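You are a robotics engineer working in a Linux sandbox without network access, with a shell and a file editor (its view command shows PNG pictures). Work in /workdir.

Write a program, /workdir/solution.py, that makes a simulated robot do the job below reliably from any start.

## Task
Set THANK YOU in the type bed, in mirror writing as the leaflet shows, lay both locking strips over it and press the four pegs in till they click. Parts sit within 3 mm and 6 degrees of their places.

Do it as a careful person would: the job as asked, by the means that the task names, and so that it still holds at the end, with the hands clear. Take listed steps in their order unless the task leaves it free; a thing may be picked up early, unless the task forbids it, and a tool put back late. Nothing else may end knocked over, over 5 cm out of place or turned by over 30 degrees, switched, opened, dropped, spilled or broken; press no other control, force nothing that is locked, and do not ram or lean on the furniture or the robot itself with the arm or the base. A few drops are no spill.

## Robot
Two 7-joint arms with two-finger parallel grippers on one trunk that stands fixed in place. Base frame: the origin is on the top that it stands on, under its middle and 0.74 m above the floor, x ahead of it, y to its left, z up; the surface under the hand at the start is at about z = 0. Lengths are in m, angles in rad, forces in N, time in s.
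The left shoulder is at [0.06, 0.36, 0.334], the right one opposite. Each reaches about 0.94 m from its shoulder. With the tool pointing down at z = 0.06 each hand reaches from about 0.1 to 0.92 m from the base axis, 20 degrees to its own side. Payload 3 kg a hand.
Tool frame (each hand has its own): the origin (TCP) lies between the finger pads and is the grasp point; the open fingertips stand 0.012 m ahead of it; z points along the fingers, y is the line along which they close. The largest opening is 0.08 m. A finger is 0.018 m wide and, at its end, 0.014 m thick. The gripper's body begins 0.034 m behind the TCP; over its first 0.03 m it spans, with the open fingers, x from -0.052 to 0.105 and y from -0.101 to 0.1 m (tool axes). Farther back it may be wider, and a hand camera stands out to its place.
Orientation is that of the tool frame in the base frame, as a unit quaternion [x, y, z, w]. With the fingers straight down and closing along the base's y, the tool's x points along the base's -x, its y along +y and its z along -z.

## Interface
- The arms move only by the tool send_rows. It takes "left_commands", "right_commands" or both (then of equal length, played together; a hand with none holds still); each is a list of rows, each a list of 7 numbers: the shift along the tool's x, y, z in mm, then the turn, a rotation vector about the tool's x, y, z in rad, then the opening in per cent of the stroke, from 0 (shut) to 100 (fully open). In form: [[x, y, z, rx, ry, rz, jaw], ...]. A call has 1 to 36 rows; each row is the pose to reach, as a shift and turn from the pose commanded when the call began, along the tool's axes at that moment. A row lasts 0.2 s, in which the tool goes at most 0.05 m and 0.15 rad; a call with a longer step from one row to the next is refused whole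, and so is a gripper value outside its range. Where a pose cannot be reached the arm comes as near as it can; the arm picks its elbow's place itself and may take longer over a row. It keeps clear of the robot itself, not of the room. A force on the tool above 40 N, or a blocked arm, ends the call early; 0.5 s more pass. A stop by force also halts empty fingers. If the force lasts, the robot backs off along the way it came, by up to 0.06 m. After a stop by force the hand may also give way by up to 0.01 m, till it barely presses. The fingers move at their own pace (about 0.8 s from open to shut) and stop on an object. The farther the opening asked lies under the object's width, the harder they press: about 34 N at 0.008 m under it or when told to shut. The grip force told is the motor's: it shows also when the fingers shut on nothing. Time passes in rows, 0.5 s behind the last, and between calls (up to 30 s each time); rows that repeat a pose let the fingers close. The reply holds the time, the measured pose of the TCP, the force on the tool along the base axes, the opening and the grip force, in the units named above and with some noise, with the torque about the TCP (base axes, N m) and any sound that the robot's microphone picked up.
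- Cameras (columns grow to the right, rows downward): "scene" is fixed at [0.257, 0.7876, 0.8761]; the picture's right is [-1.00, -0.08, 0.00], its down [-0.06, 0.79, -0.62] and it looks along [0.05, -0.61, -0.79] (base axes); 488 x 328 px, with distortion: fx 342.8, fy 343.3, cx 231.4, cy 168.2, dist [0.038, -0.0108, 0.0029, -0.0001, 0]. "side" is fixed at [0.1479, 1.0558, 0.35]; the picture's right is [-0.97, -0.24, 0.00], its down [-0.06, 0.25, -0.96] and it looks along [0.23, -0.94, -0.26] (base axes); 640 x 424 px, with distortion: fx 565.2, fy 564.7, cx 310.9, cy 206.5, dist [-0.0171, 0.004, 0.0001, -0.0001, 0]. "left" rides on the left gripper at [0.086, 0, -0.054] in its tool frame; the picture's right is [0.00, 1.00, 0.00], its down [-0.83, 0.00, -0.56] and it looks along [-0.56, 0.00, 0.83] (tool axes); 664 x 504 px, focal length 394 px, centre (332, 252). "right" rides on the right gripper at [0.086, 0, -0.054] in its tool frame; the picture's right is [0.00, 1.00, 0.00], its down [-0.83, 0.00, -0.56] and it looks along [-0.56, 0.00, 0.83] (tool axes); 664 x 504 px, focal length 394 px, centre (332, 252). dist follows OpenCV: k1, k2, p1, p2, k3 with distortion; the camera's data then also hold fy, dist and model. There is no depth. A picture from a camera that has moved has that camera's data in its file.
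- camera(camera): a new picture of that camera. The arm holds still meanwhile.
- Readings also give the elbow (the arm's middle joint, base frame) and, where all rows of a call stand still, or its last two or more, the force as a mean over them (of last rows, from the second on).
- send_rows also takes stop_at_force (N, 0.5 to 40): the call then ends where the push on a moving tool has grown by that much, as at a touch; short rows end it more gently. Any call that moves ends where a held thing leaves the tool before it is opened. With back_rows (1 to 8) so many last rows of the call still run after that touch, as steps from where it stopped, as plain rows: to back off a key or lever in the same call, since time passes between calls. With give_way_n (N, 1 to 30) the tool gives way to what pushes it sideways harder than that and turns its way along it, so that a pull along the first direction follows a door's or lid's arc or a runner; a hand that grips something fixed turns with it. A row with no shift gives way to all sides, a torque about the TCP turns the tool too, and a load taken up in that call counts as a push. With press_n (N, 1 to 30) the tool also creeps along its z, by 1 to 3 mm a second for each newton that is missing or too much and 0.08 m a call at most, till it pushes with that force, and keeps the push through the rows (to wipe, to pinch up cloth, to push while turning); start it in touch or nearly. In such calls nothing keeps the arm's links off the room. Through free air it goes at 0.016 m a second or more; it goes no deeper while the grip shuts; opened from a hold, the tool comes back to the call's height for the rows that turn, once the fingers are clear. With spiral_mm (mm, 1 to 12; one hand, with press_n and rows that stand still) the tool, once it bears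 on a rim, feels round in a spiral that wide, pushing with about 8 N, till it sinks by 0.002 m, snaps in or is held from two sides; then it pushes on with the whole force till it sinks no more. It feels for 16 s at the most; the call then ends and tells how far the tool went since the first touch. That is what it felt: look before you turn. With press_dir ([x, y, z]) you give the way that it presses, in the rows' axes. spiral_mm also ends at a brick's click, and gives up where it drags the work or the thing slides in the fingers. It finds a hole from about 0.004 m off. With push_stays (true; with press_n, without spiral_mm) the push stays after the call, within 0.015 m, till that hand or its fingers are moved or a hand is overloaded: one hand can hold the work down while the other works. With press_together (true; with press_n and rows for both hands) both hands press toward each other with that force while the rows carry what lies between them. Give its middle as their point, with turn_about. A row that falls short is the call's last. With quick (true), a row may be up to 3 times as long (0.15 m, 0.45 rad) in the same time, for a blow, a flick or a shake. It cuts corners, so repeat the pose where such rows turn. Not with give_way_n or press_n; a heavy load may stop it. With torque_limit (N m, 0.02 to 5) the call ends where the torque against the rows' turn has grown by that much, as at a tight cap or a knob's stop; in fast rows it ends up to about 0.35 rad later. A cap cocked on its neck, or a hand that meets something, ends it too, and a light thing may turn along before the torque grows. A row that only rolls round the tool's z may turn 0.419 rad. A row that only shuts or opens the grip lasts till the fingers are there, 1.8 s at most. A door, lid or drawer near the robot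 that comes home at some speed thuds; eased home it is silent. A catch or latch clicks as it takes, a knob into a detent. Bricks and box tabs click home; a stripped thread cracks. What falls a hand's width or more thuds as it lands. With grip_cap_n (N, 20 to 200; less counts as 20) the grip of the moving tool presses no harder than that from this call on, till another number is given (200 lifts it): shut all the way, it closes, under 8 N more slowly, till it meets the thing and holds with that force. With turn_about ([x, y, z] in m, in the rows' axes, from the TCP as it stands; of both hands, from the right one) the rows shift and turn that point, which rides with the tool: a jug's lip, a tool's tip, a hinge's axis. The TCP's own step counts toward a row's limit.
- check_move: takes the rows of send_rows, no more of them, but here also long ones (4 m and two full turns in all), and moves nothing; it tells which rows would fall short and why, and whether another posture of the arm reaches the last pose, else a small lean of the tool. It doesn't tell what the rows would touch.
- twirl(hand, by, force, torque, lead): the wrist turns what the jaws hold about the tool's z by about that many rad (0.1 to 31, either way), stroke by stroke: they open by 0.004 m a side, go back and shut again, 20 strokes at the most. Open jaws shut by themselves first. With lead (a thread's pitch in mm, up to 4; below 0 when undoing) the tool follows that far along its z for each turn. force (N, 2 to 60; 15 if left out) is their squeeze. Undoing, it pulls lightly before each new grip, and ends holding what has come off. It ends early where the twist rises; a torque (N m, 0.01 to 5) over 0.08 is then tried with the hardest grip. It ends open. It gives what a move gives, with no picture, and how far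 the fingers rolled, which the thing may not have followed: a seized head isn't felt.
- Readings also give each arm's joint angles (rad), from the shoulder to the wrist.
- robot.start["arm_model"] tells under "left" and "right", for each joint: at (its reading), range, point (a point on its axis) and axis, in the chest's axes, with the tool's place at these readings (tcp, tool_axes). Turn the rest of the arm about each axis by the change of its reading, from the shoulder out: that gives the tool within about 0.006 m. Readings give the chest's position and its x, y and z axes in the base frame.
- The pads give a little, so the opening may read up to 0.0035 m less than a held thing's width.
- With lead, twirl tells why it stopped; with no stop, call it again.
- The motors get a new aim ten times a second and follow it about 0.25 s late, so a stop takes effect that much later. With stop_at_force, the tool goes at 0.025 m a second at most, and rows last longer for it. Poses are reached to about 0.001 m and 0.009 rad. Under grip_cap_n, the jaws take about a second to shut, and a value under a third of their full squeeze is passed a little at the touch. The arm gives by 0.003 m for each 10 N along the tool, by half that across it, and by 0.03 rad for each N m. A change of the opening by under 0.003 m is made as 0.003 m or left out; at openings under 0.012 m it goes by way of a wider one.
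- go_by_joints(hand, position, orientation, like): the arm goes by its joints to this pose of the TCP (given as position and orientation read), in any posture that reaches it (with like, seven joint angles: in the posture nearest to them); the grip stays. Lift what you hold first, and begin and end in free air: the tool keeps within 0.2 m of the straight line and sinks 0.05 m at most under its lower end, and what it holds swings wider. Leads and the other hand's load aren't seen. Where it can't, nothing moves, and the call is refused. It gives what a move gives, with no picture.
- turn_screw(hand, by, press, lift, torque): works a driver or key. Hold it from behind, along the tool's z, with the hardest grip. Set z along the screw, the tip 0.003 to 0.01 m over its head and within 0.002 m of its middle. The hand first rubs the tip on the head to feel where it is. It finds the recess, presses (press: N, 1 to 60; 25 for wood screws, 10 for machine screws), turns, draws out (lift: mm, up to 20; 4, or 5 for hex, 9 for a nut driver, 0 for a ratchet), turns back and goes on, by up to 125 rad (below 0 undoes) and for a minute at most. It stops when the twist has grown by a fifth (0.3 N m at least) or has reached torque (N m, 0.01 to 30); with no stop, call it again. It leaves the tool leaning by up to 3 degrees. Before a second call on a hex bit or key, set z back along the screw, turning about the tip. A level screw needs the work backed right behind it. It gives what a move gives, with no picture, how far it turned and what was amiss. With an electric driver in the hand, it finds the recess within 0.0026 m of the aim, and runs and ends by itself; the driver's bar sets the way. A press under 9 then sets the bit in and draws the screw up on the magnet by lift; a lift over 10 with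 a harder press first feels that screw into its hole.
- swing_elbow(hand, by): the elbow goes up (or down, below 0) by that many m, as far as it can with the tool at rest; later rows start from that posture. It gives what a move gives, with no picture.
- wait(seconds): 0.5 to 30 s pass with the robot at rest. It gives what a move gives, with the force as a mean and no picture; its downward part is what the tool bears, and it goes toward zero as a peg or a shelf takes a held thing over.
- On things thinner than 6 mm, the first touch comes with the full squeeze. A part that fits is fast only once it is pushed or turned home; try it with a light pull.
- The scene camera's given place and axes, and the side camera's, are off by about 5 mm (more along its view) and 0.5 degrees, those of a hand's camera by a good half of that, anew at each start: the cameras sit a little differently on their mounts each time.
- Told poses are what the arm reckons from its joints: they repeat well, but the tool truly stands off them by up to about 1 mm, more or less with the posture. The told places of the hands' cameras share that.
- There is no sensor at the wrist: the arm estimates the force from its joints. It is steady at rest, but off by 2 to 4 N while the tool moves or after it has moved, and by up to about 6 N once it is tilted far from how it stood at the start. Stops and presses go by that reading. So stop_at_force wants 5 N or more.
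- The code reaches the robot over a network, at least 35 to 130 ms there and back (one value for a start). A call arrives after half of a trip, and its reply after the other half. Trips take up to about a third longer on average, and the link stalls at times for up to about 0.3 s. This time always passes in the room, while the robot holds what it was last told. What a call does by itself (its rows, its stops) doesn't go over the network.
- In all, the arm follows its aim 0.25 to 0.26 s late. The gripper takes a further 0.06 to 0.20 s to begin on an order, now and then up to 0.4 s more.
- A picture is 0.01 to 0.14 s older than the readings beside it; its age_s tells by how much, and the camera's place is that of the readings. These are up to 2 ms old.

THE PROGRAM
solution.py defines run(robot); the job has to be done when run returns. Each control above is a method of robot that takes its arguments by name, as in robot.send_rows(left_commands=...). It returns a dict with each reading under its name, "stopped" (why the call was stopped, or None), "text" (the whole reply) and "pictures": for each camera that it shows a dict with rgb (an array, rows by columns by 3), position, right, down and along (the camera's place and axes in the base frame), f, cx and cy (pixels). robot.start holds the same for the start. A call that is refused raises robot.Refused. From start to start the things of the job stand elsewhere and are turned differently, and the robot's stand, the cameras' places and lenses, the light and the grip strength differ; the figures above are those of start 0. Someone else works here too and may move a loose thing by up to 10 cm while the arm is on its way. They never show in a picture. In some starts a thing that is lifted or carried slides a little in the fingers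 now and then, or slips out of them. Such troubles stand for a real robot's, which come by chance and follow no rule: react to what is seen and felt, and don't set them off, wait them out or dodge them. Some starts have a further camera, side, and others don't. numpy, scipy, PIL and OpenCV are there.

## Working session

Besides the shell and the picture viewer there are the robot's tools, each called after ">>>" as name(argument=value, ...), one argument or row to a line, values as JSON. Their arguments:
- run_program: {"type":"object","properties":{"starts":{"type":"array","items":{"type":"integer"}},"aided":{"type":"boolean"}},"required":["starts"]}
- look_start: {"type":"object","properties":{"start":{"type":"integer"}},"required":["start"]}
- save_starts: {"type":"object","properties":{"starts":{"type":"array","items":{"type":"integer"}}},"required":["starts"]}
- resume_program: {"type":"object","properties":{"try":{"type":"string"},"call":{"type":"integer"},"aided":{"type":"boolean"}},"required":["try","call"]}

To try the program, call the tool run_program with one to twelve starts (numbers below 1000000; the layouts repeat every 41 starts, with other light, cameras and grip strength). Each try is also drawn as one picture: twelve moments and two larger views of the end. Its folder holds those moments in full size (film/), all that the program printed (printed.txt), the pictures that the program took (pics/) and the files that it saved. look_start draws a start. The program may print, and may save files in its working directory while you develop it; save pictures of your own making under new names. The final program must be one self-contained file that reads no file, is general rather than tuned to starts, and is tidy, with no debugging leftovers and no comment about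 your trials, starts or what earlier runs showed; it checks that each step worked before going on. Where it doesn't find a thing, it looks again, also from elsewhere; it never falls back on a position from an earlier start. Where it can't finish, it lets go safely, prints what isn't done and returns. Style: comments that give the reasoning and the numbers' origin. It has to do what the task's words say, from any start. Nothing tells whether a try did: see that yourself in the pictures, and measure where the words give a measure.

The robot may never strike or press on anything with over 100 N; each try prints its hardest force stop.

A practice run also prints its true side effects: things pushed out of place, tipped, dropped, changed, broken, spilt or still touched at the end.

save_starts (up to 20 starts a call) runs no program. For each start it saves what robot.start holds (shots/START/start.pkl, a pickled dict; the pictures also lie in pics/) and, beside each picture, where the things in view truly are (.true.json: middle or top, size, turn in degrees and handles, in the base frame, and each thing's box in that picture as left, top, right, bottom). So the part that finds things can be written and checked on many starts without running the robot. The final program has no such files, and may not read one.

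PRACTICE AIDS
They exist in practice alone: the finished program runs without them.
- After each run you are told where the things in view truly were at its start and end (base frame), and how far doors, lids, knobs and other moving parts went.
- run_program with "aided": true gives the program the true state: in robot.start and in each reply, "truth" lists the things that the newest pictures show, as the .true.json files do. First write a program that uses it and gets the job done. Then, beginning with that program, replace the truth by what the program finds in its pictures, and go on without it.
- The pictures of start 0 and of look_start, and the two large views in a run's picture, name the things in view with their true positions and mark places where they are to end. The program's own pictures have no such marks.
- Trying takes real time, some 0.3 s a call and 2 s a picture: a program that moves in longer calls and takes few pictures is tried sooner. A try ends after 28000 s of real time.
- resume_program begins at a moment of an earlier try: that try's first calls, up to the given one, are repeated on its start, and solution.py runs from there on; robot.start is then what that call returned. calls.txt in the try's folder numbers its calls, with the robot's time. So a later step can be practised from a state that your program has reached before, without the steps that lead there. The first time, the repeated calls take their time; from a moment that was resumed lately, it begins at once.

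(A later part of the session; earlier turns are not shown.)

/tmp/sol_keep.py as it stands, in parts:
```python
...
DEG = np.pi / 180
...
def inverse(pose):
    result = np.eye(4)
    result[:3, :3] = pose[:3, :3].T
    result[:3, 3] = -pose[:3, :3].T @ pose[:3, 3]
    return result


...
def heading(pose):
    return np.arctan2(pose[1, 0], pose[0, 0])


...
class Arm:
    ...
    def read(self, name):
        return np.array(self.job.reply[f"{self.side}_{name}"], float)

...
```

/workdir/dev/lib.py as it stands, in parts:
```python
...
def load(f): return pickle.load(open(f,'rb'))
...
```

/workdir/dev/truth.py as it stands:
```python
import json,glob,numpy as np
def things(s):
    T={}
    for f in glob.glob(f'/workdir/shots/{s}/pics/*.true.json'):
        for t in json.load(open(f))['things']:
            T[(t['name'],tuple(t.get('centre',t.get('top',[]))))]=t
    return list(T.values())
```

```bash
cd /workdir && sed -n 1,270p src/p5_job.py
```

```text
# ---------------------------------------------------------------- the job

# The three steps of the task, each a list of parts and their places in the bed.
STEPS = [[(letter, LETTER_PLACE[letter]) for letter in "THANKYOU"], list(STRIP_PLACE.items()),
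         [("peg", place) for place in PEG_PLACES]]
# The tool's pose in a frame at the camera that looks along its -z. The aim lies a little above the
# picture's middle, away from the fingers, which are then 27 degrees off it toward -x.
AIMING = (turn("z", -np.pi / 2) @ turn("x", np.pi) @ inverse(CAMERA_IN_TOOL @ turn("x", 0.12)))
ALL_ROUND = np.arange(8) * np.pi / 4


def about(bearing):
    return [bearing, bearing + 0.45, bearing - 0.45]


class Job:
    def __init__(self, robot):
        self.robot, self.reply, self.clicks = robot, robot.start, 0
        self.arms = [Arm(self, side) for side in SIDES]
        self.table = Table(stand_solids([arm.model.shoulder for arm in self.arms]))

    def call(self, control, **arguments):
        try:
            self.reply = getattr(self.robot, control)(**arguments)
        except self.robot.Refused as refusal:
            raise Refusal(f"the robot refused a move: {refusal}") from refusal
        self.clicks += any(sound in str(self.reply.get("heard")) for sound in ("snap", "click"))
        return self.reply

    # -- looking

    def first_look(self, arm, point):
        """The hand goes up and toward its own shoulder, which is safe in an unknown room,
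        and turns its camera on a point of the table."""
        bearing, _, twist = arm.model.polar(arm.pose)
        above = arm.model.from_polar(bearing, 0.34, 0.42, twist)
        x, y = point - above[:2, 3]
        slant = np.arctan2(np.hypot(x, y) + 0.07, 0.5)   # the camera is 0.07 back and 0.5 up
        for pose in (above, tool_pose(above[:3, 3], np.arctan2(y, x), LOOK_DOWN - slant - 0.1)):
            for joints in arm.model.postures(pose):
                arm.swing(joints)
        return arm.look()

    def look_at(self, point, distance, tilts=(0, 20, 35, 50), bearings=ALL_ROUND, arms=None):
        """A picture with this point near its middle, or None. The line from the point to the
        camera is off the vertical by the first of the tilts (degrees) that gives a free view,
        toward any of the bearings."""
        tall, obstacles = Obstacles(self.table.tall_solids()), self.arms[0].travel_obstacles()
        setbacks = []
        for tilt in tilts:
            eyes = [shift(*point) @ turn("z", bearing) @ turn("y", tilt * DEG) @ shift(z=distance)
                    for bearing in (bearings if tilt else bearings[:1])]
            choices = [(arm, eye @ turn("z", spin) @ AIMING, np.linspace(point, eye[:3, 3], 12))
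                       for eye in eyes if tall.let_see(eye[:3, 3], np.add(point, (0, 0, 0.01)))
                       for spin in ALL_ROUND for arm in arms or self.arms]
            for arm, tool, sight in sorted(choices, key=lambda each: each[0].strain(each[1])):
                if (setbacks.count(arm) < 3 and obstacles.gap(moved_spheres(tool, arm.hand())) > 0.015
                        and not arm.has_failed(tool) and arm.posture(obstacles, tool) is not None):
                    with suppress(Setback):
                        arm.travel(tool, keep_free=as_spheres(sight, 0.05))
                        return arm.look()
                    setbacks.append(arm)
        return None

    def scan(self, spots, distance, *side):
        """Pictures that between them show all of these spots that can be seen. Each is aimed at
        the thickest crowd of spots that are left."""
        while len(spots):
            gaps = cdist(spots, spots)
            aim = (gaps < 0.45 * distance).sum(1).argmax()
            done = gaps[aim] < 0.06
            if view := self.look_at(spots[aim], distance, *side):
                done |= view.shows(spots, self.table)
                yield view
            spots = spots[~done]

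    def find_work_place(self):
        """Find the bed and the leaflet, and calibrate both cameras. Returns the pictures."""
        views = []
        for point in ((0.4, 0.05), (0.35, 0.25), (0.35, -0.2), (0.2, 0.05), (0.55, 0.05)):
            with suppress(Setback):
                views += [self.first_look(arm, point) for arm in self.arms]
                bed = best_fit(find_bed(view) for view in views)
                if bed.agreement > 0.6:
                    self.table.bed = bed.pose
                    self.table.leaflet = find_leaflet(views, bed.pose).pose
                    return views + [view for arm in self.arms for view in self.calibrate(arm, views)]
        raise Setback("the type bed was not found")

    def calibrate(self, arm, views):
        """Look at the bed from above, and from both ends of the rows as the hand will work there."""
        middle, along = self.table.bed[:3, 3] + [0, 0, BED_TOP], heading(self.table.bed)
        close = [self.look_at(middle, 0.3, arms=[arm])]
        close += [self.look_at(middle, 0.19, (27, 12), about(end), [arm]) for end in (along, along + np.pi)]
        close = [view for view in close if view]
        bed = fit_mount(arm, close + [view for view in views if view.arm is arm], self.table.bed)
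        if bed.agreement < 0.65:
            arm.mount = np.eye(4)
            raise Setback(f"the {arm.side} camera could not be calibrated")
        arm.bed = self.table.bed = bed.pose
        return close

    def note(self, view, but=None):
        """Bring the list of parts up to date from a picture; parts named `but` are left out."""
        parts = self.table.parts
        for name, pose, _, distance in sight_parts(view, self.table):
            if name == but:
                continue
            # A block's shaded side can look like brass.
            if name == "peg" and any(part.kind == "block" and part.off(pose) < 0.028 for part in parts):
                continue
            part = self.table.known(name, pose)
            if part is None:
                parts.append(Part(name, pose, distance))
            elif (not part.placed and all(arm.held is not part for arm in self.arms)
                  and (distance < part.seen_from + 0.02 or part.off(pose) > 8 * MM)):
                part.pose = min(alike(part, pose), key=lambda each: apart(each, part.pose)[1])
                part.seen_from = distance
        return view

    def survey(self, views=()):
        """Look over all of the table that the parts are laid out on."""
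        table, views = self.table, list(views)
        spots = table.spots(apply(table.bed, (0, 0.04, 0)), (0.48, 0.3))
        for view in views:
            spots = spots[~view.shows(spots, table)]
        views += self.scan(spots, 0.36)
        table.leaflet = fit(views, [LEAFLET_SHAPE], table.leaflet, reach=8 * MM).pose
        table.rack = next((rack for rack in (find_rack(views[::-1]), table.rack)
                           if rack is not None), None)
        table.parts = [part for part in table.parts if part.placed]
        for view in views:
            self.note(view)

    def search(self, name, around=None):
        """Look for a part that has fallen or was moved, round its last place or else everywhere.
        A toppled block shows its letter to one side only, so the look from above is followed by
        slanting ones. Returns the part or None."""
        if around is None:
            spots, distance = self.table.spots(self.table.bed[:3, 3], (0.64, 0.4)), 0.36
        else:
            spots, distance = self.table.spots(around, (0.1, 0.1)), 0.3
        sides = [()] + [((35, 20), about(bearing)) for bearing in (0, 2.1, -2.1)]
        tried = []
        for view in (view for side in sides for view in self.scan(spots, distance, *side)):
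            for spot in stray_spots(self.note(view, but=name), name, self.table)[:3]:
                rough = view.ground(spot, 0.02)[0]
                if any(np.linalg.norm(rough - earlier) < 0.025 for earlier in tried):
                    continue
                tried.append(rough)
                pose = self.examine(name, view, spot)
                if pose is not None and not self.table.known(name, pose):
                    self.table.parts.append(Part(name, pose, 0.2))
                    return self.table.parts[-1]
        return None

    def examine(self, name, view, spot):
        """The pose of the part that a picture seems to show at this pixel, or None."""
        point, views, plain = view.ground(spot, 0.02)[0], [], []
        sides = [()] + [((42, 28), about(bearing)) for bearing in ALL_ROUND[1::2]]
        closer = (self.look_at(point, 0.2, *side) for side in sides)
        for each in filter(None, itertools.chain([view], closer)):
            views.append(each)
            ray = (each.pose[:3, 3] - point) / each.distance(point)
            for seen in sight_parts(each, self.table):
                if seen.name == name and np.linalg.norm(seen.pose[:3, 3] - point) < 0.04:
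                    # Two looks 20 degrees apart agree on its place only if it is on the table.
                    if any(ray @ other < 0.94 and apart(pose, seen.pose)[0] < 4 * MM
                           for other, pose in plain):
                        return seen.pose
                    plain.append((ray, seen.pose))
            # What neither of two closer looks shows was something on the floor or a sheen.
            if len(views) == 3 and sum(len(look.near(stray_colour(look, name, self.table)[0], point, 0.04))
                                       for look in views[1:]) < 8:
                return None
        found = search_pose(views, name, spot, self.table)
        # Among other things, a block's plain outline fits by chance for up to a half.
        least = 0.58 if name in STROKES else 0.5
        return found.pose if len(views) > 2 and found.agreement > least else None

    def shows_set(self, view, name, place):
        """Whether the picture shows such a part at this place in the bed. One that stands 3 mm
        too high is seen about as far to the side. A strip's ends may show too little to fix it
        lengthwise, but its windows do that."""
        home = self.measure_bed(view.arm, view) @ place
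        if name == "peg":   # its wall mirrors the strip, but its top is plainly brass
            ring = view.project(apply(home, disc(6 * MM, [PEG_HALF])))
            brass = colour(view.sample(view.rgb, ring[None]), "brass")[0] > 0.3
            return (brass & view.clear(ring)).mean() > 0.8
        covering = [corners_of(box) for part in self.table.parts
                    if part.placed and part.kind == "block" and name in ROW_Y
                    for box in part.solids(pad=MM)[1:]]
        found = fit([view], [SHAPES[name]], home, (0.005, 0.005, 0, 0, 0, 0.05), 2.5 * MM,
                    covering=view.fingers + covering)
        along, across, _ = apply(inverse(home), found.pose[:3, 3])
        return found.agreement > 0.55 and np.hypot(along / (2 if name in ROW_Y else 1), across) < 2.5 * MM

    def inspect(self, steps):
        """Look at the bed, from several sides if need be, and strike off what is not there."""
        doubtful = [step for step in steps if self.table.part_at(*step)]
        middle = self.table.bed[:3, 3] + [0, 0, 0.04]
        for side in [()] + [((20,), about(bearing)) for bearing in ALL_ROUND[::2]]:
            if view := doubtful and self.look_at(middle, 0.26, *side):
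                doubtful = [step for step in doubtful if not self.shows_set(view, *step)]
        for step in doubtful:
            self.table.parts.remove(self.table.part_at(*step))

    # -- taking and giving

    def approach(self, part, place):
        """Bring a hand over the part and measure it from there. Returns the arm and the grasp."""
        for _ in range(25):
            arm, grasp = Planner(self, part, place).picking()
            planned = part.pose @ grasp.tool
            try:
                arm.travel(hover(planned), planned)
            except Setback:
                continue
            arm.set_jaw(grasp.opening)
            self.measure(arm.look(), part)
            tool = part.pose @ grasp.tool
            distance, angle = apart(planned, tool)
            if distance > 0.01 or angle > 0.25:
                # It has been moved, or is hard to make out from this side: look from above.
                arm.failed.append(planned)
                if view := self.look_at(part.pose[:3, 3], 0.2):
                    self.measure(view, part)
            elif (Planner(self, part, place).fits(arm, tool, grasp.opening, barely=True)
                  and arm.allows([hover(tool), tool])):
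                return arm, grasp
            else:
                arm.failed.append(tool)
        raise Unreachable(f"no hand gets to {part}")

    def pick(self, part, place):
        """Take the part up; returns the arm that holds it."""
        arm, grasp = self.approach(part, place)
        tool = part.pose @ grasp.tool
        arm.move(hover(tool))
        stopped = arm.move(hover(tool, MM), stop_at_force=10)
        if not stopped:
            arm.settle(tool)
        if stopped or not arm.grip(part, grasp, inverse(arm.pose) @ part.pose):
            arm.move(hover(tool))
            arm.failed.append(tool)
            if not part.on_table():
                raise Lost(part, tool[:3, 3], "was missed")
            raise Setback(f"the {arm.side} hand missed {part}")
        arm.move(hover(arm.pose), step=0.02)
        return arm

    def measure(self, view, part):
        """Find a part again from close by."""
        expected = part.pose
        # A fallen part has just been measured from all sides, which is better than from one.
        self.note(view, but=None if part.on_table() else part.name)
        if part.pose is expected and part.on_table():
            found = fit([view], [SHAPES[part.name]], expected, reach=4 * MM)
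            if found.agreement < 0.5:
                raise Lost(part, expected[:3, 3], "is no longer where it was")
            part.pose, part.seen_from = found.pose, view.distance(expected[:3, 3])

    def hand_over(self, giver, place):
        """The other hand takes the part's free end, which turns it by a right angle.
        Returns the arm that holds it afterwards."""
        taker, part = giver.other, giver.held
        giving, grasp = Planner(self, part, place).meeting(giver)
        giver.travel(giving)
```

```bash
cd /workdir && sed -n 270,520p src/p5_job.py; sed -n 365,390p src/p1_geometry.py; sed -n 1,125p src/p2_arm.py
```

```text
        giver.travel(giving)
        pose, views = giver.pose @ giver.in_hand, []
        taker.travel(pose @ grasp.tool @ shift(z=-0.065), pose @ grasp.tool, make_room=False)
        taker.set_jaw(grasp.opening + 4 * MM)
        shapes = PEG_HEAD if part.kind == "peg" else [SHAPES[part.name]]
        for back in (0.03, 0.0):
            views.append(taker.look())
            found = fit(views, shapes, pose, (0.003,) * 3 + (0.05, 0.05, 0.001), 4 * MM, axes=pose)
            if found.agreement > 0.5:
                pose = found.pose
            stopped = taker.move(pose @ grasp.tool @ shift(z=-back), stop_at_force=10)
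        if stopped or not taker.grip(part, grasp, inverse(taker.pose) @ pose):
            taker.move(taker.pose @ shift(z=-0.065))   # it has swivelled in the giver's pads
            return giver
        giver.release()
        giver.move(giver.pose @ shift(z=-0.07))
        return taker

    def put_down(self, arm, place):
        """Lay the held part on the table, where it can be taken anew."""
        part = arm.held
        rest = Planner(self, part, place).resting(arm)
        tool = rest @ inverse(arm.in_hand)
        arm.travel(shift(z=0.052) @ tool, tool)
        view = self.note(arm.look())
        if Planner(self, part, place).clearance(rest) < 8 * MM:
            raise Setback(f"the spot for {part} is not free after all")
        faces_camera = arm.in_hand[:3, 2] @ CAMERA_IN_TOOL[:3, 3] > 0.03
        if arm.grasp.hold != "skew" and part.kind != "peg" and faces_camera:
            self.measure_held(arm, view, over_bed=False)
        tool = rest @ inverse(arm.in_hand)
        arm.move(shift(z=6 * MM) @ tool, stop_at_force=8)
        arm.move(shift(z=-0.5 * MM) @ tool, step=1.5 * MM, stop_at_force=6)
        part.pose, part.seen_from = rest, np.inf
        arm.release()
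        arm.move(hover(arm.pose))
        if not part.on_table():
            raise Lost(part, rest[:3, 3], "may have rolled over")

    # -- setting

    def measure_held(self, arm, view, over_bed=True):
        """The pads fix a part across the jaws; it can still slide and swivel between them.
        The camera looks in between the pads, so nothing covers it. Returns whether it was made out."""
        part = arm.held
        shapes = WHOLE_PEG if part.kind == "peg" else [SHAPES[part.name]]
        if part.kind == "block" and over_bed:   # wood stands out against the bed, not the table
            shapes.append(BLOCK_WOOD)
        spread = (4 * MM, 0.7 * MM, 3 * MM, 0.01, 0.12, 0.01)

        def best(slides):
            return best_fit(fit([view], shapes, view.tool @ slid @ arm.in_hand, spread, 3 * MM,
                                view.tool, covering=[]) for slid in slides)

        found = best([np.eye(4), shift(z=4 * MM), shift(-3 * MM)])
        if found.agreement < 0.75:
            # One of many starts may fit by chance, so a far fit has to be clearly better.
            far = best(shift(x * MM, 0, z * MM) @ turn("y", swivel) for x in (-6, 0, 6)
                       for z in (-5, 0, 5) for swivel in (-0.5, -0.25, 0, 0.25, 0.5))
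            if far.agreement > max(0.7, found.agreement + 0.12) and far.seen > 0.7 * found.seen:
                found = far
        if found.agreement > 0.55:
            arm.in_hand = inverse(view.tool) @ found.pose
        return found.agreement > 0.55

    def measure_bed(self, arm, view):
        """The bed as this picture has it: the arm's own error cancels out against it."""
        covering = [corners_of(box) for part in self.table.parts
                    if part.placed or part is arm.held
                    for box in part.solids(view.tool @ arm.in_hand if part is arm.held else None)]
        found = fit([view], BED_SHAPES, arm.bed, (MM, MM, 0, 0, 0, 0.003), 2.5 * MM,
                    covering=view.fingers + covering)
        return found.pose if found.agreement > 0.6 and found.seen > 60 else arm.bed

    def set_part(self, arm, place):
        """Lower the held part into its place and let go. Returns whether it went in."""
        part, bed, clicks = arm.held, arm.bed, self.clicks
        # How far above its place a part first meets something: the pocket's rim, the tops of
        # the letters, the strip's top.
        depth = {"block": POCKET_DEPTH, "strip": BLOCK_TOP - FOOT[2], "peg": PEG_HALF}[part.kind]
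        seat = PEG_SNAP if part.kind == "peg" else 0
        high = LETTER_TOP + 0.014 - apply(place, part.points())[:, 2].min()

        def tool(lift):
            return bed @ shift(z=lift) @ place @ inverse(arm.in_hand)

        def height():
            return arm.pose[2, 3] - tool(0)[2, 3]

        def sits_well(view):
            """A part that has slid too far to be made out is better taken anew, once."""
            return self.measure_held(arm, view) or part.troubles > 0

        def feed_in():
            nonlocal bed
            for _ in range(3):
                stopped = arm.move(tool(depth + 3.5 * MM), stop_at_force=8)
                if stopped and height() > depth + 6 * MM or not sits_well(view := arm.look()):
                    return False
                bed = self.measure_bed(arm, view)
                arm.settle(tool(depth + 3 * MM))
                arm.move(tool(seat - 0.5 * MM), step=1.5 * MM, stop_at_force=7)
                # The play is 0.5 mm a side, less than the aim is good for: feel for the way in.
                if height() > seat + 2 * MM:
                    arm.send([arm.pose] * 5, press_n=11, spiral_mm=4, press_dir=(-arm.pose[2, :3]).tolist())
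                if height() < seat + 3.5 * MM:   # the part's height in the pads is good to 2 mm
                    return True
            return False

        arm.travel(tool(high), tool(0))
        if not (sits_well(arm.look()) and feed_in()):
            part.troubles += 1
            arm.move(tool(high))
            return False
        part.pose = self.table.bed @ place
        arm.release(arm.grasp.width + 7 * MM)
        arm.move(shift(z=0.04) @ arm.pose, step=0.02)
        if part.kind != "peg" and not self.shows_set(arm.look(), part.name, place):
            raise Lost(part, part.pose[:3, 3], "did not stay in its place")
        if part.kind == "peg":
            self.press(arm, part, bed @ place, clicks)
        part.placed = True
        return True

    def press(self, arm, peg, home, clicks):
        """A peg would slide and swivel in the pads, so the shut fingers push on its head, until
        more than `clicks` have been heard. One that jams is left standing, to be set anew."""
        view = arm.look()
        found = best_fit(fit([view], PEG_HEAD, home @ shift(z=up * MM), (2 * MM,) * 3 + (0.05, 0.05, 0))
                         for up in (0, 3, 6))
        if found.agreement < 0.55 or np.linalg.norm(found.pose[:2, 3] - home[:2, 3]) > 4 * MM:
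            raise Lost(peg, home[:3, 3], "did not stay in its hole")
        touch = home @ shift(z=PEG_SNAP + PEG_HALF + FINGER_TIP - HOLDS["peg"]["top"][0]) @ arm.grasp.tool
        # For each 10 N from below the arm gives by 3 to 4.5 mm, and 0.3 times that away from its
        # shoulder. So a straight push aims deep and as much inward. The stop comes some 5 N late.
        bearing = arm.model.polar(touch)[0]
        way = -np.array([0.3 * np.cos(bearing), 0.3 * np.sin(bearing), 1])

        def push(force):
            arm.move(shift(*-5 * MM * way) @ touch)
            arm.move(shift(*(PEG_SNAP + 0.5 * MM * force) * way) @ touch, step=1.5 * MM,
                     stop_at_force=force)

        arm.set_jaw(0.0)
        for force in (22, 30, 35):
            if self.clicks == clicks:
                push(force)
        if self.clicks > clicks:   # it may catch while it still leans: lay its head flat
            push(18)
        arm.move(shift(z=0.045) @ touch)
        if self.clicks == clicks:
            peg.pose = found.pose
            raise Setback("a peg did not click")

    def bring(self, name, place):
        """Take one part from wherever it lies to its place."""
        table, part, lost_at, reason = self.table, None, None, None
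        for arm in self.arms:
            arm.failed = []
        for _ in range(12):
            try:
                arm = next((arm for arm in self.arms if arm.held), None)
                if arm is None:
                    if lost_at is not None:
                        part, lost_at = self.search(name, lost_at), None
                    loose = [each for each in table.parts if each.name == name and not each.placed]
                    if part not in loose:
                        # A peg that has fallen on the bed goes first, as it may be in the way.
                        loose.sort(key=lambda each: (each.troubles, each.on_table(), each.seen_from))
                        part = loose[0] if loose else self.search(name)
                    if part is None:
                        reason = "it is nowhere to be seen"
                        break
                    arm = self.pick(part, place)
                planner = Planner(self, arm.held, place)
                handed = arm.grasp.hold in OPPOSITE and planner.leads_on(arm, arm.grasp)
                if handed:
                    arm = self.hand_over(arm, place)
                turned = planner.setting(arm, arm.grasp)
                # A block that was toppled is first stood on the table, to read its letter's way up.
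                if turned is not None and not (handed and name in STROKES):
                    if self.set_part(arm, turned):
                        return
                    reason = "it did not go in"
                    if name == "peg":   # another one may have fallen on the hole
                        lost_at = (table.bed @ place)[:3, 3]
                self.put_down(arm, place)
            except Lost as lost:
                table.parts.remove(lost.part)
                lost_at, reason = lost.place, lost
            except Unreachable as setback:
                part.troubles += 1
                reason = setback
                if part.troubles > 1:
                    break
            except Setback as setback:
                reason = setback
        self.empty_hands(place)
        raise Setback(f"{Part(name, None)} is not in its place: {reason}")

    def empty_hands(self, place):
        """Lay down what is still held: in a free spot, or else right under the hand."""
        for arm in self.arms:
            if arm.held:
                with suppress(Setback):
                    self.put_down(arm, place)
            if arm.held:
                with suppress(Setback):
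                    above = arm.pose
                    arm.move(shift(z=0.014 - above[2, 3]) @ above, step=5 * MM, stop_at_force=6)
                    arm.release()
                    arm.move(above)

    def do_step(self, steps):
        """What cannot be done at once is tried again after the rest, from a fresh look."""
        for attempt in range(3):
            reasons = []
            if attempt:
                self.survey()
            for name, place in steps:
                if not self.table.part_at(name, place):
                    try:
                        self.bring(name, place)
                    except Setback as setback:
                        reasons.append(str(setback))
            self.inspect(steps)
            if all(self.table.part_at(*step) for step in steps):
                return
        raise Setback("; ".join(reasons) or "a part does not stay in its place")

    def do(self):
        try:
            self.survey(self.find_work_place())
            for steps in STEPS:
                self.do_step(steps)
            print("Done: THANK YOU is set, both strips lie over it and all four pegs clicked.")
        except Setback as setback:
            missing = [str(Part(name, None)) for steps in STEPS for name, place in steps
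                       if not self.table.part_at(name, place)]
            print(f"Not done ({setback}). Still to be set: {', '.join(missing)}.")
        for arm in self.arms:
            if self.table.leaflet is not None:
                with suppress(Setback):
                    arm.park()


def run(robot):
    Job(robot).do()
        xs, ys = (np.linspace(-half, half, round(half / 0.02) + 1) for half in half_size)
        frame = flat(*middle[:2], heading(self.bed))
        spots = apply(frame, list(itertools.product(xs, ys, [0])))
        free = Obstacles(self.tall_solids()).distances(spots + [0, 0, 0.01]) > 0
        return spots[free & (spots[:, 0] > -0.02)]

    def solids(self, without=()):
        solids = self.tall_solids()
        if self.bed is not None:
            solids.append(solid(self.bed, (*BED_SIZE, BED_TOP)))
            solids += [solid(self.bed @ shift(*place[:2, 3]), (0.02, 0.02, SOCKET_TOP))
                       for place in PEG_PLACES]
            # Ink tins and a carton are kept along the wall, on both sides of the leaflet.
            solids += [solid(self.bed @ shift(x, 0.45), (0.6, 0.3, 0.08)) for x in (-0.75, 0.75)]
        if self.rack is not None:
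            solids.append(solid(self.rack, RACK_SIZE, pad=MM))
        for part in self.parts:
            if part not in without:
                solids += part.solids()
        return solids


# ---------------------------------------------------------------- one arm

class Kinematics:
    """An arm's joints, from the robot's own arm model."""

    # Kept from the joints' ends, in rad; the elbow is close to its end in all near work.
    MARGIN = np.array([0.1, 0.1, 0.1, 0.03, 0.1, 0.1, 0.08])
    # How far each joint moves the hand or its load at most, in m for each rad.
    LEVERS = np.array([0.7, 0.7, 0.6, 0.55, 0.25, 0.25, 0.25])

    def __init__(self, model, chest):
        self.zero = np.array(model["at"])
        self.low, self.high = np.array(model["range"]).T + [self.MARGIN, -self.MARGIN]
        self.low[3] = 0.75   # with less bend at the elbow the arm is stretched and not exact
        self.points = apply(chest, model["point"])
        self.axes = np.array(model["axis"]) @ chest[:3, :3].T
        self.axes /= np.linalg.norm(self.axes, axis=1, keepdims=True)
        self.cross = np.array([np.cross(np.eye(3), axis) for axis in self.axes])
        self.tool = shift(*model["tcp"])
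        self.tool[:3, :3] = Rotation.from_matrix(np.array(model["tool_axes"]).T).as_matrix()
        self.tool = chest @ self.tool
        self.shoulder = self.points[0]
        # The left arm's readings count the other way round the upright axes.
        self.sense = np.sign(self.axes[0, 2])

    def forward(self, joints):
        """The tool's pose, and a point and the direction of each joint's axis."""
        change = (joints - self.zero)[:, None, None]
        links = np.tile(np.eye(4), (8, 1, 1))
        links[1:, :3, :3] += (np.sin(change) * self.cross
                              + (1 - np.cos(change)) * (self.cross @ self.cross))
        links[1:, :3, 3] = self.points - (links[1:, :3, :3] @ self.points[..., None])[..., 0]
        for k in range(2, 8):
            links[k] = links[k - 1] @ links[k]
        points = (links[:7, :3, :3] @ self.points[..., None])[..., 0] + links[:7, :3, 3]
        axes = (links[:7, :3, :3] @ self.axes[..., None])[..., 0]
        return links[7] @ self.tool, points, axes

    def solve(self, joints, goal, moving=1):
        """Joints for this pose, found from the given ones by least joint motion, or None."""
        last = np.inf
        for _ in range(25):
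            pose, points, axes = self.forward(joints)
            error = np.concatenate([goal[:3, 3] - pose[:3, 3],
                                    cv2.Rodrigues(goal[:3, :3] @ pose[:3, :3].T)[0][:, 0]])
            size = np.linalg.norm(error)
            if size < 5e-4:
                return joints
            if abs(size - last) < 0.01 * size:
                break
            jacobian = np.vstack([np.cross(axes, pose[:3, 3] - points).T, axes.T]) * moving
            step = jacobian.T @ np.linalg.solve(jacobian @ jacobian.T + 1e-4 * np.eye(6), error)
            joints = (joints + step / max(1.0, np.abs(step).max() / 0.5)).clip(self.low, self.high)
            last = size
        return None

    def trace(self, joints, goal):
        """The joints after rows along the straight way to the goal, or None. The robot follows
        rows with the least joint motion too."""
        for pose in between(self.forward(joints)[0], goal, 0.06, 0.3):
            joints = self.solve(joints, pose)
            if joints is None:
                break
        return joints

    def polar(self, pose):
        """Bearing and radius from the shoulder, and the tool's twist against that bearing,
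        counted as the last joint has it."""
        x, y = pose[:2, 3] - self.shoulder[:2]
        bearing, middle = np.arctan2(y, x), self.sense * (self.low[6] + self.high[6]) / 2
        yaw = np.arctan2(-pose[1, 0] - pose[0, 1], pose[1, 1] - pose[0, 0])
        return bearing, np.hypot(x, y), wrap(yaw - bearing + middle) - middle

    def from_polar(self, bearing, radius, height, twist=0.0):
        x, y = self.shoulder[:2] + radius * np.array([np.cos(bearing), np.sin(bearing)])
        return tool_pose((x, y, height), bearing + twist)

    def postures(self, goal, swung=False):
        """Joints for this pose: with the elbow upright, and if asked also swung to the sides."""
        bearing, _, twist = self.polar(goal)
        # A half-bent arm at the goal's bearing and twist is near every working posture.
        bent = np.array([self.sense * bearing, 0, 0, 2.3, 0, 0.84, -self.sense * twist])
        tries = [(bent, (1, 1, 0, 1, 1, 1, 1))]
        if swung:
            tries += [(bent + [elbow, 0.6, -elbow, 0, wrist, 0, -wrist], 1)
                      for elbow in (0.6, -0.6, 1.3, -1.3) for wrist in (0, 1.6, -1.6)]
        solutions = (self.solve(start.clip(self.low, self.high), goal, moving)
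                     for start, moving in tries)
        return (joints for joints in solutions if joints is not None)

    def line(self, a, b, step=0.03):
        """Postures from a to b, all joints moving evenly, with the hand at most a step apart."""
        return np.linspace(a, b, int(abs(b - a) @ self.LEVERS / step) + 2)

    def waypoints(self, a, b):
        """Postures that may lead round something between two postures: above and behind each,
        folded up at its bearing, and random ones. The seed only makes a plan repeatable."""
        found = []
        for joints in (a, b):
            pose = self.forward(joints)[0]
            bearing, _, twist = self.polar(pose)
            found += [self.trace(joints, shift(z=up) @ pose) for up in (0.04, 0.1, 0.2, 0.32)]
            found.append(self.trace(joints, pose @ shift(z=-0.07)))
            for radius, height in ((0.4, 0.18), (0.35, 0.34), (0.5, 0.2), (0.32, 0.55)):
                found += self.postures(self.from_polar(bearing, radius, height, twist))
        random = np.random.default_rng(0)
        scatter = random.normal((0, -0.25, 0, 0, 0, 0.25, 0), (0.4, 0.3, 0.2, 0.3, 0.3, 0.3, 0.5), (30, 7))
        return ([joints for joints in found if joints is not None],
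                (np.linspace(a, b, 30) + scatter).clip(self.low, self.high))

    def spheres(self, joints, hand):
        """Spheres round the shoulder and upper arm (5), the elbow and forearm (8), and the hand."""
        pose, points, axes = self.forward(joints)
        shoulder, upper, elbow, wrist = points[1], points[2], points[3], points[5]
        centres = [shoulder + s * axes[1] for s in (-0.07, 0.07)]
        centres += [shoulder + s * (upper - shoulder) for s in (0.25, 0.5, 0.75)]
        centres += [elbow + s * axes[3] for s in (-0.06, 0.06)]
        centres += [wrist - s * self.sense * axes[4] for s in (0.1, 0.2, 0.3)]
        centres += [wrist + s * axes[5] for s in (-0.03, 0.03, 0.075)]
        return np.vstack([as_spheres(centres, 0.06), moved_spheres(pose, hand)])

    def gap(self, obstacles, joints, hand=None):
        """Clearance of the arm, and the hand if one is given, from the obstacles, and of the hand
```

```bash
cd /workdir && cp -r src dev/src_v035 && cat dev/beds.py dev/drops.py dev/mock.py; python dev/drops.py 10
```

```text
exec(open('dev/lib.py').read())
sys.path.insert(0,'dev'); from truth import things
class FA:
    mount=np.eye(4); pose=shift(z=-5); width=0.08
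    def fingers(s): return []
out={}
for s in range(41):
    job=Job(R0(s)); P=job.robot.start['pictures']
    V=[View(P[a.side],a) for a in job.arms]+[View(P[c],FA()) for c in ('scene','side') if c in P]
    T=things(s); lf=[t for t in T if t['name']=='leaflet']
    pts=np.array([t['centre'] for t in T if t['name']!='leaflet'])
    C=[flat(x,y,-np.pi/2) for x in (0.26,0.31) for y in np.arange(-0.1,0.26,0.05)] if s!=19 else [flat(0.288,0.13,-135*DEG)]
    grid=np.array([(x,y,BED_TOP) for x in np.linspace(-.1,.1,12) for y in np.linspace(-.055,.055,7)])
    def sc(b):
        if (abs(apply(inverse(b),pts)[:,:2])<[0.12,0.072]).all(1).any(): return -1e9
        t=0
        for v in V:
            px=v.project(apply(b,grid)); c=v.sample(v.rgb,px[None])[0]; ok=v.clear(px)
            t+=(ok*(((colour(c,'wood')<0.1)&(c.mean(1)<130))*1.0-2*(colour(c,'wood')>0.2))).sum()
        return t
    S=[sc(b) for b in C]; b=C[int(np.argmax(S))]
    leaf=flat(*lf[0]['centre'][:2],lf[0]['yaw']*DEG)@shift(y=-0.0965) if lf else b@shift(y=0.25)
    out[s]=(b,leaf)
    print(s,b[:2,3],np.sort(S)[::-1][:2].clip(-99,999),[(inverse(b)@shift(*t['centre']))[:2,3].round(2) for t in T if 'carton' in t['name']],end=' | ')
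pickle.dump(out,open('dev/beds.pkl','wb'))
import re,glob,sys,numpy as np
np.set_printoptions(precision=0,suppress=True)
for f in sorted(glob.glob('/workdir/runs/*/log.txt')):
    if int(f.split('/')[-2][:3])<int(sys.argv[1]): continue
    L=open(f).read().split('\n')
    for i,l in enumerate(L):
        m=re.search(r'#(\d+) t([\d.]+) (\w+) (\w+) (\{.*?\}) \[(.*?)\].*held thing left',l)
        if not m: continue
        what=re.search(r'Lost (.*) slipped',' '.join(L[i:i+3]))
        if not what or ('peg' in what[1])!=(len(sys.argv)<3): continue
        p=np.array(m[6].split(),float)
        ctx=[re.search(r'#\d+ (\w+)',x)[1] for x in L[:i] if re.search(r'#\d+ (pick|hand_over|set_part|put_down) ',x)][-1]
        g=[x for x in L[:i] if ' grip ' in x][-1]; hold=re.search(r'Grasp\((\w+)',g)[1]
        found=None
        for x in L[i:]:
            if re.search(r'#\d+ pick ',x): break
            k=re.search(r'^  ? ? ?-> \w+<\[(.*?)\] \[(.*?)\]',x)
            if k: found=np.array(k[1].split(),float); break
        print(f.split('/')[-2],what[1],m[3][:4],ctx,hold,p,'thud' if 'thud' in l else '','->',found,None if found is None else round(np.linalg.norm((found-p)[:2])))
# mock.py <flip> <trouble rate> [layouts] : kinematic robot with fake vision
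exec(open('dev/lib.py').read()); exec(open('dev/truth.py').read())
import os, traceback
B=load('dev/beds.pkl'); B[0]=(flat(0.26,0.15,-np.pi/2),B[0][1])
W=None; VERB=int(os.environ.get('V',0))
class Thing(Part):
    holder=None; rel=None
class Mock:
    class Refused(Exception): pass
    def __init__(s,k,flip,rate):
        s.start=dict(R0(k).start); s.rate=rate; s.rnd=np.random.default_rng(k*7+flip)
        chest=shift(*s.start['chest position']); chest[:3,:3]=np.array(s.start['chest axes']).T
        s.K={a:Kinematics(s.start['arm_model'][a],chest) for a in SIDES}
        s.F={a:Kinematics(s.start['arm_model'][a],chest) for a in SIDES}
        for a in SIDES: s.F[a].low,s.F[a].high=np.array(s.start['arm_model'][a]['range']).T
        s.q={a:np.array(s.start[a+'_joint angles']) for a in SIDES}; s.w={a:0.08 for a in SIDES}; s.ask={a:0.08 for a in SIDES}
        s.T=Table(stand_solids([s.K[a].shoulder for a in SIDES])); s.T.bed,s.T.leaflet=B[k]; s.t=0; s.n={}; s.notes=[]; s.worst={}; s.rack=None
        for t in things(k):
            n=short(t['name']); x,y,_=t.get('centre',t.get('top')); yaw=t['yaw']*DEG
            if 'rack' in t['name']: s.T.rack=flat(x,y,yaw); continue
            if n in SHAPES: s.T.parts.append(Thing(n,flat(x,y,yaw+flip*np.pi,0.009)@turn('y',np.pi/2) if n=='peg' else flat(x,y,yaw)))
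        s.missing=[n for n,c in [(n,1) for n in list('THANKYOU')+['long','short']]+[('peg',4)] for _ in range(c-sum(p.name==n for p in s.T.parts))]
        for n in s.missing:
            p=Thing(n,None); s.drop(p,apply(s.T.bed,(0.2,0,0)),0.3); s.T.parts.append(p)
    def drop(s,p,at,r):
        for _ in range(500):
            xy=at[:2]+s.rnd.uniform(-r,r,2); yaw=s.rnd.uniform(0,6.3); r*=1.005
            pose=flat(*xy,yaw,0.009)@turn('y',np.pi/2) if p.name=='peg' else flat(*xy,yaw)
            if Obstacles(s.T.solids(without=[p])).distances(apply(pose,p.points())).min()>0.008: p.pose=pose; return
    def pose(s,a): return s.K[a].forward(s.q[a])[0]
    def reply(s,stopped=None,**more):
        r=dict(stopped=stopped,time_s=s.t,**more)
        for a in SIDES:
            P=s.pose(a); r[a+'_position']=P[:3,3]; r[a+'_orientation']=Rotation.from_matrix(P[:3,:3]).as_quat(); r[a+'_joint angles']=s.q[a].copy(); r[a+'_grip_width']=s.w[a]
        return r
    def sph(s,a): return s.K[a].spheres(s.q[a],hand_spheres(s.w[a]))
    def watch(s,a,how):
        P=s.pose(a); held=[p for p in s.T.parts if p.holder and a in p.holder]
        for p in held: p.pose=P@p.holder[a]
        S=s.sph(a); o=SIDES[a=='left']
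        def rec(k,g):
            if g<s.worst.get(k,(9,))[0]: s.worst[k]=(g,s.t,a)
        ob=Obstacles(s.T.solids(without=[p for p in s.T.parts if p.holder])+[solid(np.eye(4),(4,4,0),-1.)])
        rec(how+' arm',ob.gap(S[4:13])); 
        if how=='J':
            rec('J hand',ob.gap(S[13:])); rec('J other',sphere_gap(S,s.sph(o)))
            for p in held: rec('J load',ob.distances(apply(p.pose,p.points())).min())
    def count(s,n): s.n[n]=s.n.get(n,0)+1
    def go_by_joints(s,hand,position,orientation,like):
        s.count('J'); q=np.array(like); dq=abs(q-s.q[hand]).max(); a,b=s.pose(hand)[:3,3],np.array(position)
        dev=low=0
        for s.q[hand] in s.K[hand].line(s.q[hand],q,0.04)[1:]:
            s.watch(hand,'J'); p=s.pose(hand)[:3,3]; u=np.clip((p-a)@(b-a)/max((b-a)@(b-a),1e-9),0,1)
            dev=max(dev,np.linalg.norm(p-a-u*(b-a))); low=max(low,min(a[2],b[2])-p[2])
        if dev>0.2 or low>0.05: s.notes.append(f'dev{dev:.2f}/low{low:.2f}')
        s.t+=0.7+max(dq/0.75,np.linalg.norm(b-a)/0.3); s.trouble(hand)
        return s.reply()
    def trouble(s,hand):
        if s.rnd.random()<s.rate:
            held=[p for p in s.T.parts if p.holder and hand in p.holder]
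            if held and len(held[0].holder)==1:
                p=held[0]; p.holder=None; s.w[hand]=0.0; s.drop(p,p.pose[:3,3],0.05); s.notes.append('SLIP '+p.name)
            elif not held and s.rnd.random()<0.5:
                loose=[p for p in s.T.parts if not p.placed and not p.holder and p.name not in 'EL']
                tgt=getattr(s,'target',None); loose=[p for p in loose if tgt is not None and np.linalg.norm(p.pose[:3,3]-tgt.pose[:3,3])<0.01] or loose
                if loose: p=loose[s.rnd.integers(len(loose))]; s.drop(p,p.pose[:3,3],0.07); s.notes.append('MOVE '+p.name)
    def rowposes(s,k):
        a='left' if 'left_commands' in k else 'right'; R=np.array(k[a+'_commands']); P=s.pose(a)
        return a,[P@from_twist(np.r_[r[:3]*MM,r[3:6]]) for r in R],R[:,6]*0.0008
    def check_move(s,**k):
        s.count('C'); a,poses,_=s.rowposes(k); q=s.q[a]
        for P in poses:
            q=s.F[a].trace(q,P)
            if q is None: return {a+' hand would fall short':1}
        return {}
    def send_rows(s,stop_at_force=None,press_n=None,spiral_mm=None,press_dir=None,**k):
        s.count('R'); a,poses,jaws=s.rowposes(k); last=s.pose(a); more={}
        assert 1<=len(poses)<=36
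        for P in poses:
            d,an=apart(last,P)
            if d>0.0501 or an>0.1501: raise s.Refused(f'step {d} {an}')
            s.t+=max(0.2,d/0.025 if stop_at_force else 0); last=P
            q=s.F[a].solve(s.q[a],P)
            if q is None: s.notes.append('SHORT'); break
            s.q[a]=q; s.watch(a,'R')
        s.t+=0.7; P=s.pose(a)
        if (stop_at_force or 0)>20:
            p=min(s.T.parts,key=lambda p:p.off(P)); p.pose[2,3]=PEG_PLACES[0][2,3]; more['heard']='snap'
        if abs(jaws[-1]-s.ask[a])>1e-6:
            s.ask[a]=jaws[-1]; s.t+=0.5
            for p in s.T.parts:
                if p.holder and a in p.holder and jaws[-1]>s.w[a]:
                    del p.holder[a]; p.placed=not p.holder and (abs(apply(inverse(s.T.bed),p.pose[:3,3])[:2])<np.array(BED_SIZE)/2).all() and p.pose[2,3]<0.04
                    if not p.holder and not p.placed and apply(p.pose,p.points())[:,2].min()>0.004: s.notes.append('DROPPED '+p.name)
            s.w[a]=jaws[-1]
            if jaws[-1]==0:
                for p in s.T.parts:
                    if not p.placed and Obstacles(p.solids()).distances(apply(P,[(0,0,0.008)])).min()<0.001:
                        p.holder=(p.holder or {})|{a:inverse(P)@p.pose}; s.w[a]=s.grasp.width-0.001
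        return s.reply(**more)
    def camera(s,camera):
        s.count('P'); s.count('P'+s.tag); C=s.pose(camera)@CAMERA_IN_TOOL
        return dict(pictures={camera:dict(rgb=np.zeros((504,664,3),np.uint8),position=C[:3,3],right=C[:3,0],down=C[:3,1],along=C[:3,2],f=394,cx=332,cy=252)})
    tag=''
def visible(view,p):
    place=p.pose[:3,3]+[0,0,BLOCK_TOP*(p.name in STROKES)]
    sol=W.T.tall_solids()+[b._replace(pad=7*MM) for o in W.T.parts if o is not p and o.kind=='block' for b in o.solids()]
    return (not p.holder and not p.placed and view.distance(place)<0.52 and Obstacles(sol,view.links).let_see(view.pose[:3,3],place+[0,0,0.005])[0] and in_plain_view(view,p.name,p.pose))
def find_bed(view):
    return Fit(W.T.bed,0.9,400) if view.clear(view.project(apply(W.T.bed,slab(BED_SIZE,[BED_TOP])))).all() else Fit(None,0,0)
def find_leaflet(views,bed): return Fit(W.T.leaflet,0.9,100)
def fit_mount(arm,views,bed):
    if len(views)<4: W.notes.append(f'cal{arm.side[0]}{len(views)}')
    return Fit(bed,0.9,100)
def find_rack(views): return W.T.rack
def sight_parts(view,table): return [Sighting(p.name,p.pose.copy(),0.9,view.distance(p.pose[:3,3])) for p in W.T.parts if visible(view,p)]
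def fit(views,shapes,pose,*a,**k):
    n=next((n for n in SHAPES if SHAPES[n] is shapes[0]),None)
    ok=n is None or any(p.name==n and np.linalg.norm(p.pose[:3,3]-pose[:3,3])<0.004 for p in W.T.parts)
    return Fit(pose.copy(),0.9 if ok else 0.2,100)
def stray_spots(view,name,table):
    known=[p for p in table.parts if p.name==name]
    return [view.project(p.pose[:3,3]+[0,0,.02*(name in STROKES)]) for p in W.T.parts if p.name==name and visible(view,p) and not any(np.linalg.norm(k.pose[:3,3]-p.pose[:3,3])<0.01 for k in known)]
def search_pose(*a): return Fit(None,0,0)
Job.shows_set=lambda self,view,name,place:any(p.name==name and np.linalg.norm(p.pose[:3,3]-(W.T.bed@place)[:3,3])<0.003 for p in W.T.parts) and bool(view.clear(view.project((W.T.bed@place)[:3,3]+[0,0,.01])))
_grip=Arm.grip
def grip(self,part,grasp,in_hand): W.grasp=grasp; return _grip(self,part,grasp,in_hand)
Arm.grip=grip
def wrapm(cls,n,sym=None):
    f=getattr(cls,n)
    def g(self,*a,**k):
        old=W.tag
        if cls is Job: W.tag=n[:4] if n in('survey','search','inspect','calibrate') else old
        if n=='pick': W.target=a[0]
        if sym: W.notes.append(sym(self,*a))
        if VERB: print(f'{W.t:.0f}',n,getattr(self,'side',''),[str(x) if isinstance(x,(Part,str)) else x[:3,3] if isinstance(x,np.ndarray) and x.shape==(4,4) else '' for x in a],flush=True)
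        try: return f(self,*a,**k)
        except Setback as e:
            if not getattr(e,'told',0): e.told=1; W.notes.append(f'[{e}]')
            if VERB: print('   !!',e)
            raise
        finally: W.tag=old
    setattr(cls,n,g)
for n in('survey','inspect','calibrate','pick','set_part','hand_over','bring'): wrapm(Job,n)
wrapm(Job,'search',lambda s,n,*a:'SEARCH'+n+'G'*(not a)); wrapm(Job,'put_down',lambda s,a,p:'~'+a.held.name); wrapm(Arm,'travel'); wrapm(Arm,'park')
def play(k,flip,rate):
    global W
    W=Mock(k,flip,rate); t=time.process_time()
    import io,contextlib
    out=io.StringIO()
    try:
        with contextlib.redirect_stdout(sys.stdout if VERB else out): run(W)
    except Exception: traceback.print_exc()
    ok=sum(p.placed for p in W.T.parts)
    print(k,'OK' if ok==14 and out.getvalue().startswith('Done') else 'FAIL '+out.getvalue(),f't{W.t:.0f} cpu{time.process_time()-t:.0f}',' '.join(f'{a}{b}' for a,b in W.n.items() if a not in 'C'),'|',' '.join(f'{a}:{b[0]*1000:.0f}'+f'@{b[1]:.0f}'*int(b[0]<0.008) for a,b in W.worst.items()),'|',' '.join(W.notes),('missing',W.missing) if W.missing else '',flush=True)
if __name__=='__main__':
    for k in map(int,sys.argv[3:]) if len(sys.argv)>3 else range(41): play(k,int(sys.argv[1]),float(sys.argv[2]))
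020_start0 a peg send pick skew [343. 222.  65.]  -> [368. 229.   9.] 26
024_start7 a peg send pick lower [152.   1.  66.]  -> [140.  16.   9.] 19
024_start7 a peg go_b hand_over lower [296.  48.  88.]  -> [310.  48.  31.] 14
026_start39 a peg send pick upper [422. 172.  54.]  -> [430. 173.   9.] 8
028_start10 a peg go_b put_down upper [438.  89.  65.]  -> [419. 116.   9.] 33
028_start10 a peg send pick lower [412. 126.  67.]  -> [413. 138.   9.] 13
028_start10 a peg send pick lower [410. 148.  67.]  -> [398. 169.   9.] 24
028_start5 a peg go_b set_part top [429.  12. 171.] thud -> [492. 151.  12.] 153
028_start5 a peg go_b set_part top [421.  20. 315.] thud -> [433. 292.   9.] 272
030_start10 a peg send pick lower [327. -88.  66.]  -> [304. -92.   8.] 24
031_start2 a peg go_b hand_over lower [444. 138. 207.] thud -> [399. 184.   9.] 64
031_start2 a peg go_b hand_over lower [401. 183.  68.]  -> [394. 189.   8.] 9
031_start2 a peg go_b hand_over lower [350. -20. 120.] thud -> [366. -93.   9.] 76
031_start2 a peg send pick lower [384. -54.  66.]  -> [390. -69.   9.] 16
033_start20 a peg go_b put_down upper [444.  41.  66.]  -> [431.  77.   9.] 38
034_start27 a peg go_b set_part top [388. -37. 107.] thud -> [ 407. -159.   12.] 123
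034_start27 a peg go_b hand_over bottom [ 429. -109.  179.] thud -> [ 396. -146.    9.] 50
034_start30 a peg go_b hand_over lower [420.  -0. 110.]  -> None None
034_start32 a peg send pick lower [ 383. -510.   66.]  -> [ 379. -520.   12.] 11
034_start36 a peg send pick lower [227. -78.  67.]  -> [197. -67.   9.] 32
034_start37 a peg send pick lower [186. -74.  66.]  -> [177. -62.   8.] 14
```

```bash
cd /workdir && python - <<'E'
import json,glob,numpy as np
for s in range(41):
    f=sorted(glob.glob(f'shots/{s}/pics/*scene.true.json'))
    if not f: continue
    d=json.load(open(f[0]))
    if s==0: print(json.dumps(d)[:1500])
    break
E
```

```text
{"time_s": 0.0, "things": [{"name": "letter t block", "centre": [0.382, 0.247, 0.019], "size": [0.024, 0.028, 0.037], "yaw": -94.0, "tilt": 0, "foot_top_z": [0.0, 0.037], "box": [196, 199, 207, 213]}, {"name": "letter h block", "centre": [0.29, -0.015, 0.019], "size": [0.024, 0.028, 0.037], "yaw": 174.0, "tilt": 0, "foot_top_z": [0.0, 0.037], "box": [234, 136, 242, 149]}, {"name": "letter a block", "centre": [0.429, 0.376, 0.019], "size": [0.024, 0.028, 0.037], "yaw": 89.0, "tilt": 0, "foot_top_z": [0.0, 0.037], "box": [173, 238, 185, 252]}, {"name": "letter n block", "centre": [0.449, -0.023, 0.019], "size": [0.024, 0.028, 0.037], "yaw": 23.0, "tilt": 0, "foot_top_z": [0.0, 0.037], "box": [189, 132, 198, 145]}, {"name": "letter k block", "centre": [0.141, 0.199, 0.019], "size": [0.024, 0.028, 0.037], "yaw": -81.0, "tilt": 0, "foot_top_z": [0.0, 0.037], "box": [277, 191, 288, 203]}, {"name": "long locking strip", "centre": [0.33, 0.424, 0.004], "size": [0.204, 0.038, 0.008], "yaw": 95.0, "tilt": 0, "foot_top_z": [0.0, 0.008], "box": [204, 231, 220, 307]}, {"name": "letter y block", "centre": [0.264, -0.176, 0.019], "size":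 [0.024, 0.028, 0.037], "yaw": -162.0, "tilt": 0, "foot_top_z": [0.0, 0.037], "box": [244, 105, 252, 117]}, {"name": "letter o block", "centre": [0.187, 0.322, 0.019], "size": [0.024, 0.028, 0.037], "yaw": -32.0, "tilt": 0, "foot_top_z": [0.0, 0.037], "box": [261, 225, 273, 241]}, {"name": "letter u block", "centre": [0.08, 0.042, 0.019], "size": [0.024, 0.0
```

```bash
cd /workdir && python - <<'E'
exec(open('dev/lib.py').read())
B=load('dev/beds.pkl')
for k,(b,l) in B.items(): print(k,b[:2,3].round(2),round(heading(b)/DEG),(inverse(b)@l)[:2,3].round(2),end=' | ')
E
ls runs/034_start30 | head -20
```

```text
0 [0.26 0.2 ] -90 [-0.05  0.25] | 1 [0.31 0.2 ] -90 [0.   0.26] | 2 [0.26 0.05] -90 [0.   0.25] | 3 [0.26 0.15] -90 [-0.06  0.24] | 4 [0.31 0.2 ] -90 [0.   0.26] | 5 [0.31 0.1 ] -90 [0.01 0.26] | 6 [ 0.31 -0.05] -90 [-0.02  0.25] | 7 [0.31 0.1 ] -90 [0.   0.26] | 8 [0.31 0.05] -90 [0.01 0.25] | 9 [0.31 0.  ] -90 [0.   0.26] | 10 [0.26 0.15] -90 [0.   0.26] | 11 [0.31 0.1 ] -90 [0.   0.26] | 12 [0.31 0.1 ] -90 [-0.09  0.25] | 13 [ 0.31 -0.05] -90 [0.01 0.25] | 14 [0.31 0.1 ] -90 [0.   0.26] | 15 [0.31 0.1 ] -90 [-0.01  0.25] | 16 [0.31 0.1 ] -90 [0.   0.26] | 17 [0.31 0.1 ] -90 [0.   0.26] | 18 [0.31 0.2 ] -90 [0.   0.26] | 19 [0.29 0.13] -135 [0.07 0.22] | 20 [0.31 0.1 ] -90 [-0.02  0.24] | 21 [0.26 0.  ] -90 [0.04 0.25] | 22 [0.31 0.2 ] -90 [0.   0.25] | 23 [0.31 0.1 ] -90 [0.   0.26] | 24 [0.26 0.1 ] -90 [0.   0.26] | 25 [0.31 0.05] -90 [0.14 0.24] | 26 [0.31 0.  ] -90 [0.03 0.26] | 27 [0.31 0.05] -90 [0.   0.26] | 28 [0.31 0.  ] -90 [0.02 0.25] | 29 [0.31 0.1 ] -90 [-0.01  0.23] | 30 [0.31 0.1 ] -90 [0.03 0.25] | 31 [0.31 0.  ] -90 [0.01 0.26] | 32 [ 0.31 -0.05] -90 [0.   0.26] | 33 [0.31 0.  ] -90 [-0.01  0.26] | 34 [0.26 0.  ] -90 [0.02 0.25] | 35 [0.26 0.05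] -90 [0.02 0.26] | 36 [0.31 0.2 ] -90 [-0.    0.25] | 37 [0.31 0.  ] -90 [0.02 0.25] | 38 [ 0.31 -0.05] -90 [0.05 0.25] | 39 [0.31 0.25] -90 [0.05 0.26] | 40 [0.31 0.1 ] -90 [0.   0.26] | calls.txt
film
film.png
joints.txt
log.txt
pics
printed.txt
search112_115.pkl
search112_118.pkl
search122_126.pkl
search171_174.pkl
search175_180.pkl
search221_228.pkl
search221_233.pkl
search256_259.pkl
search260_265.pkl
search266_270.pkl
search293_296.pkl
search297_301.pkl
search86_91.pkl
```

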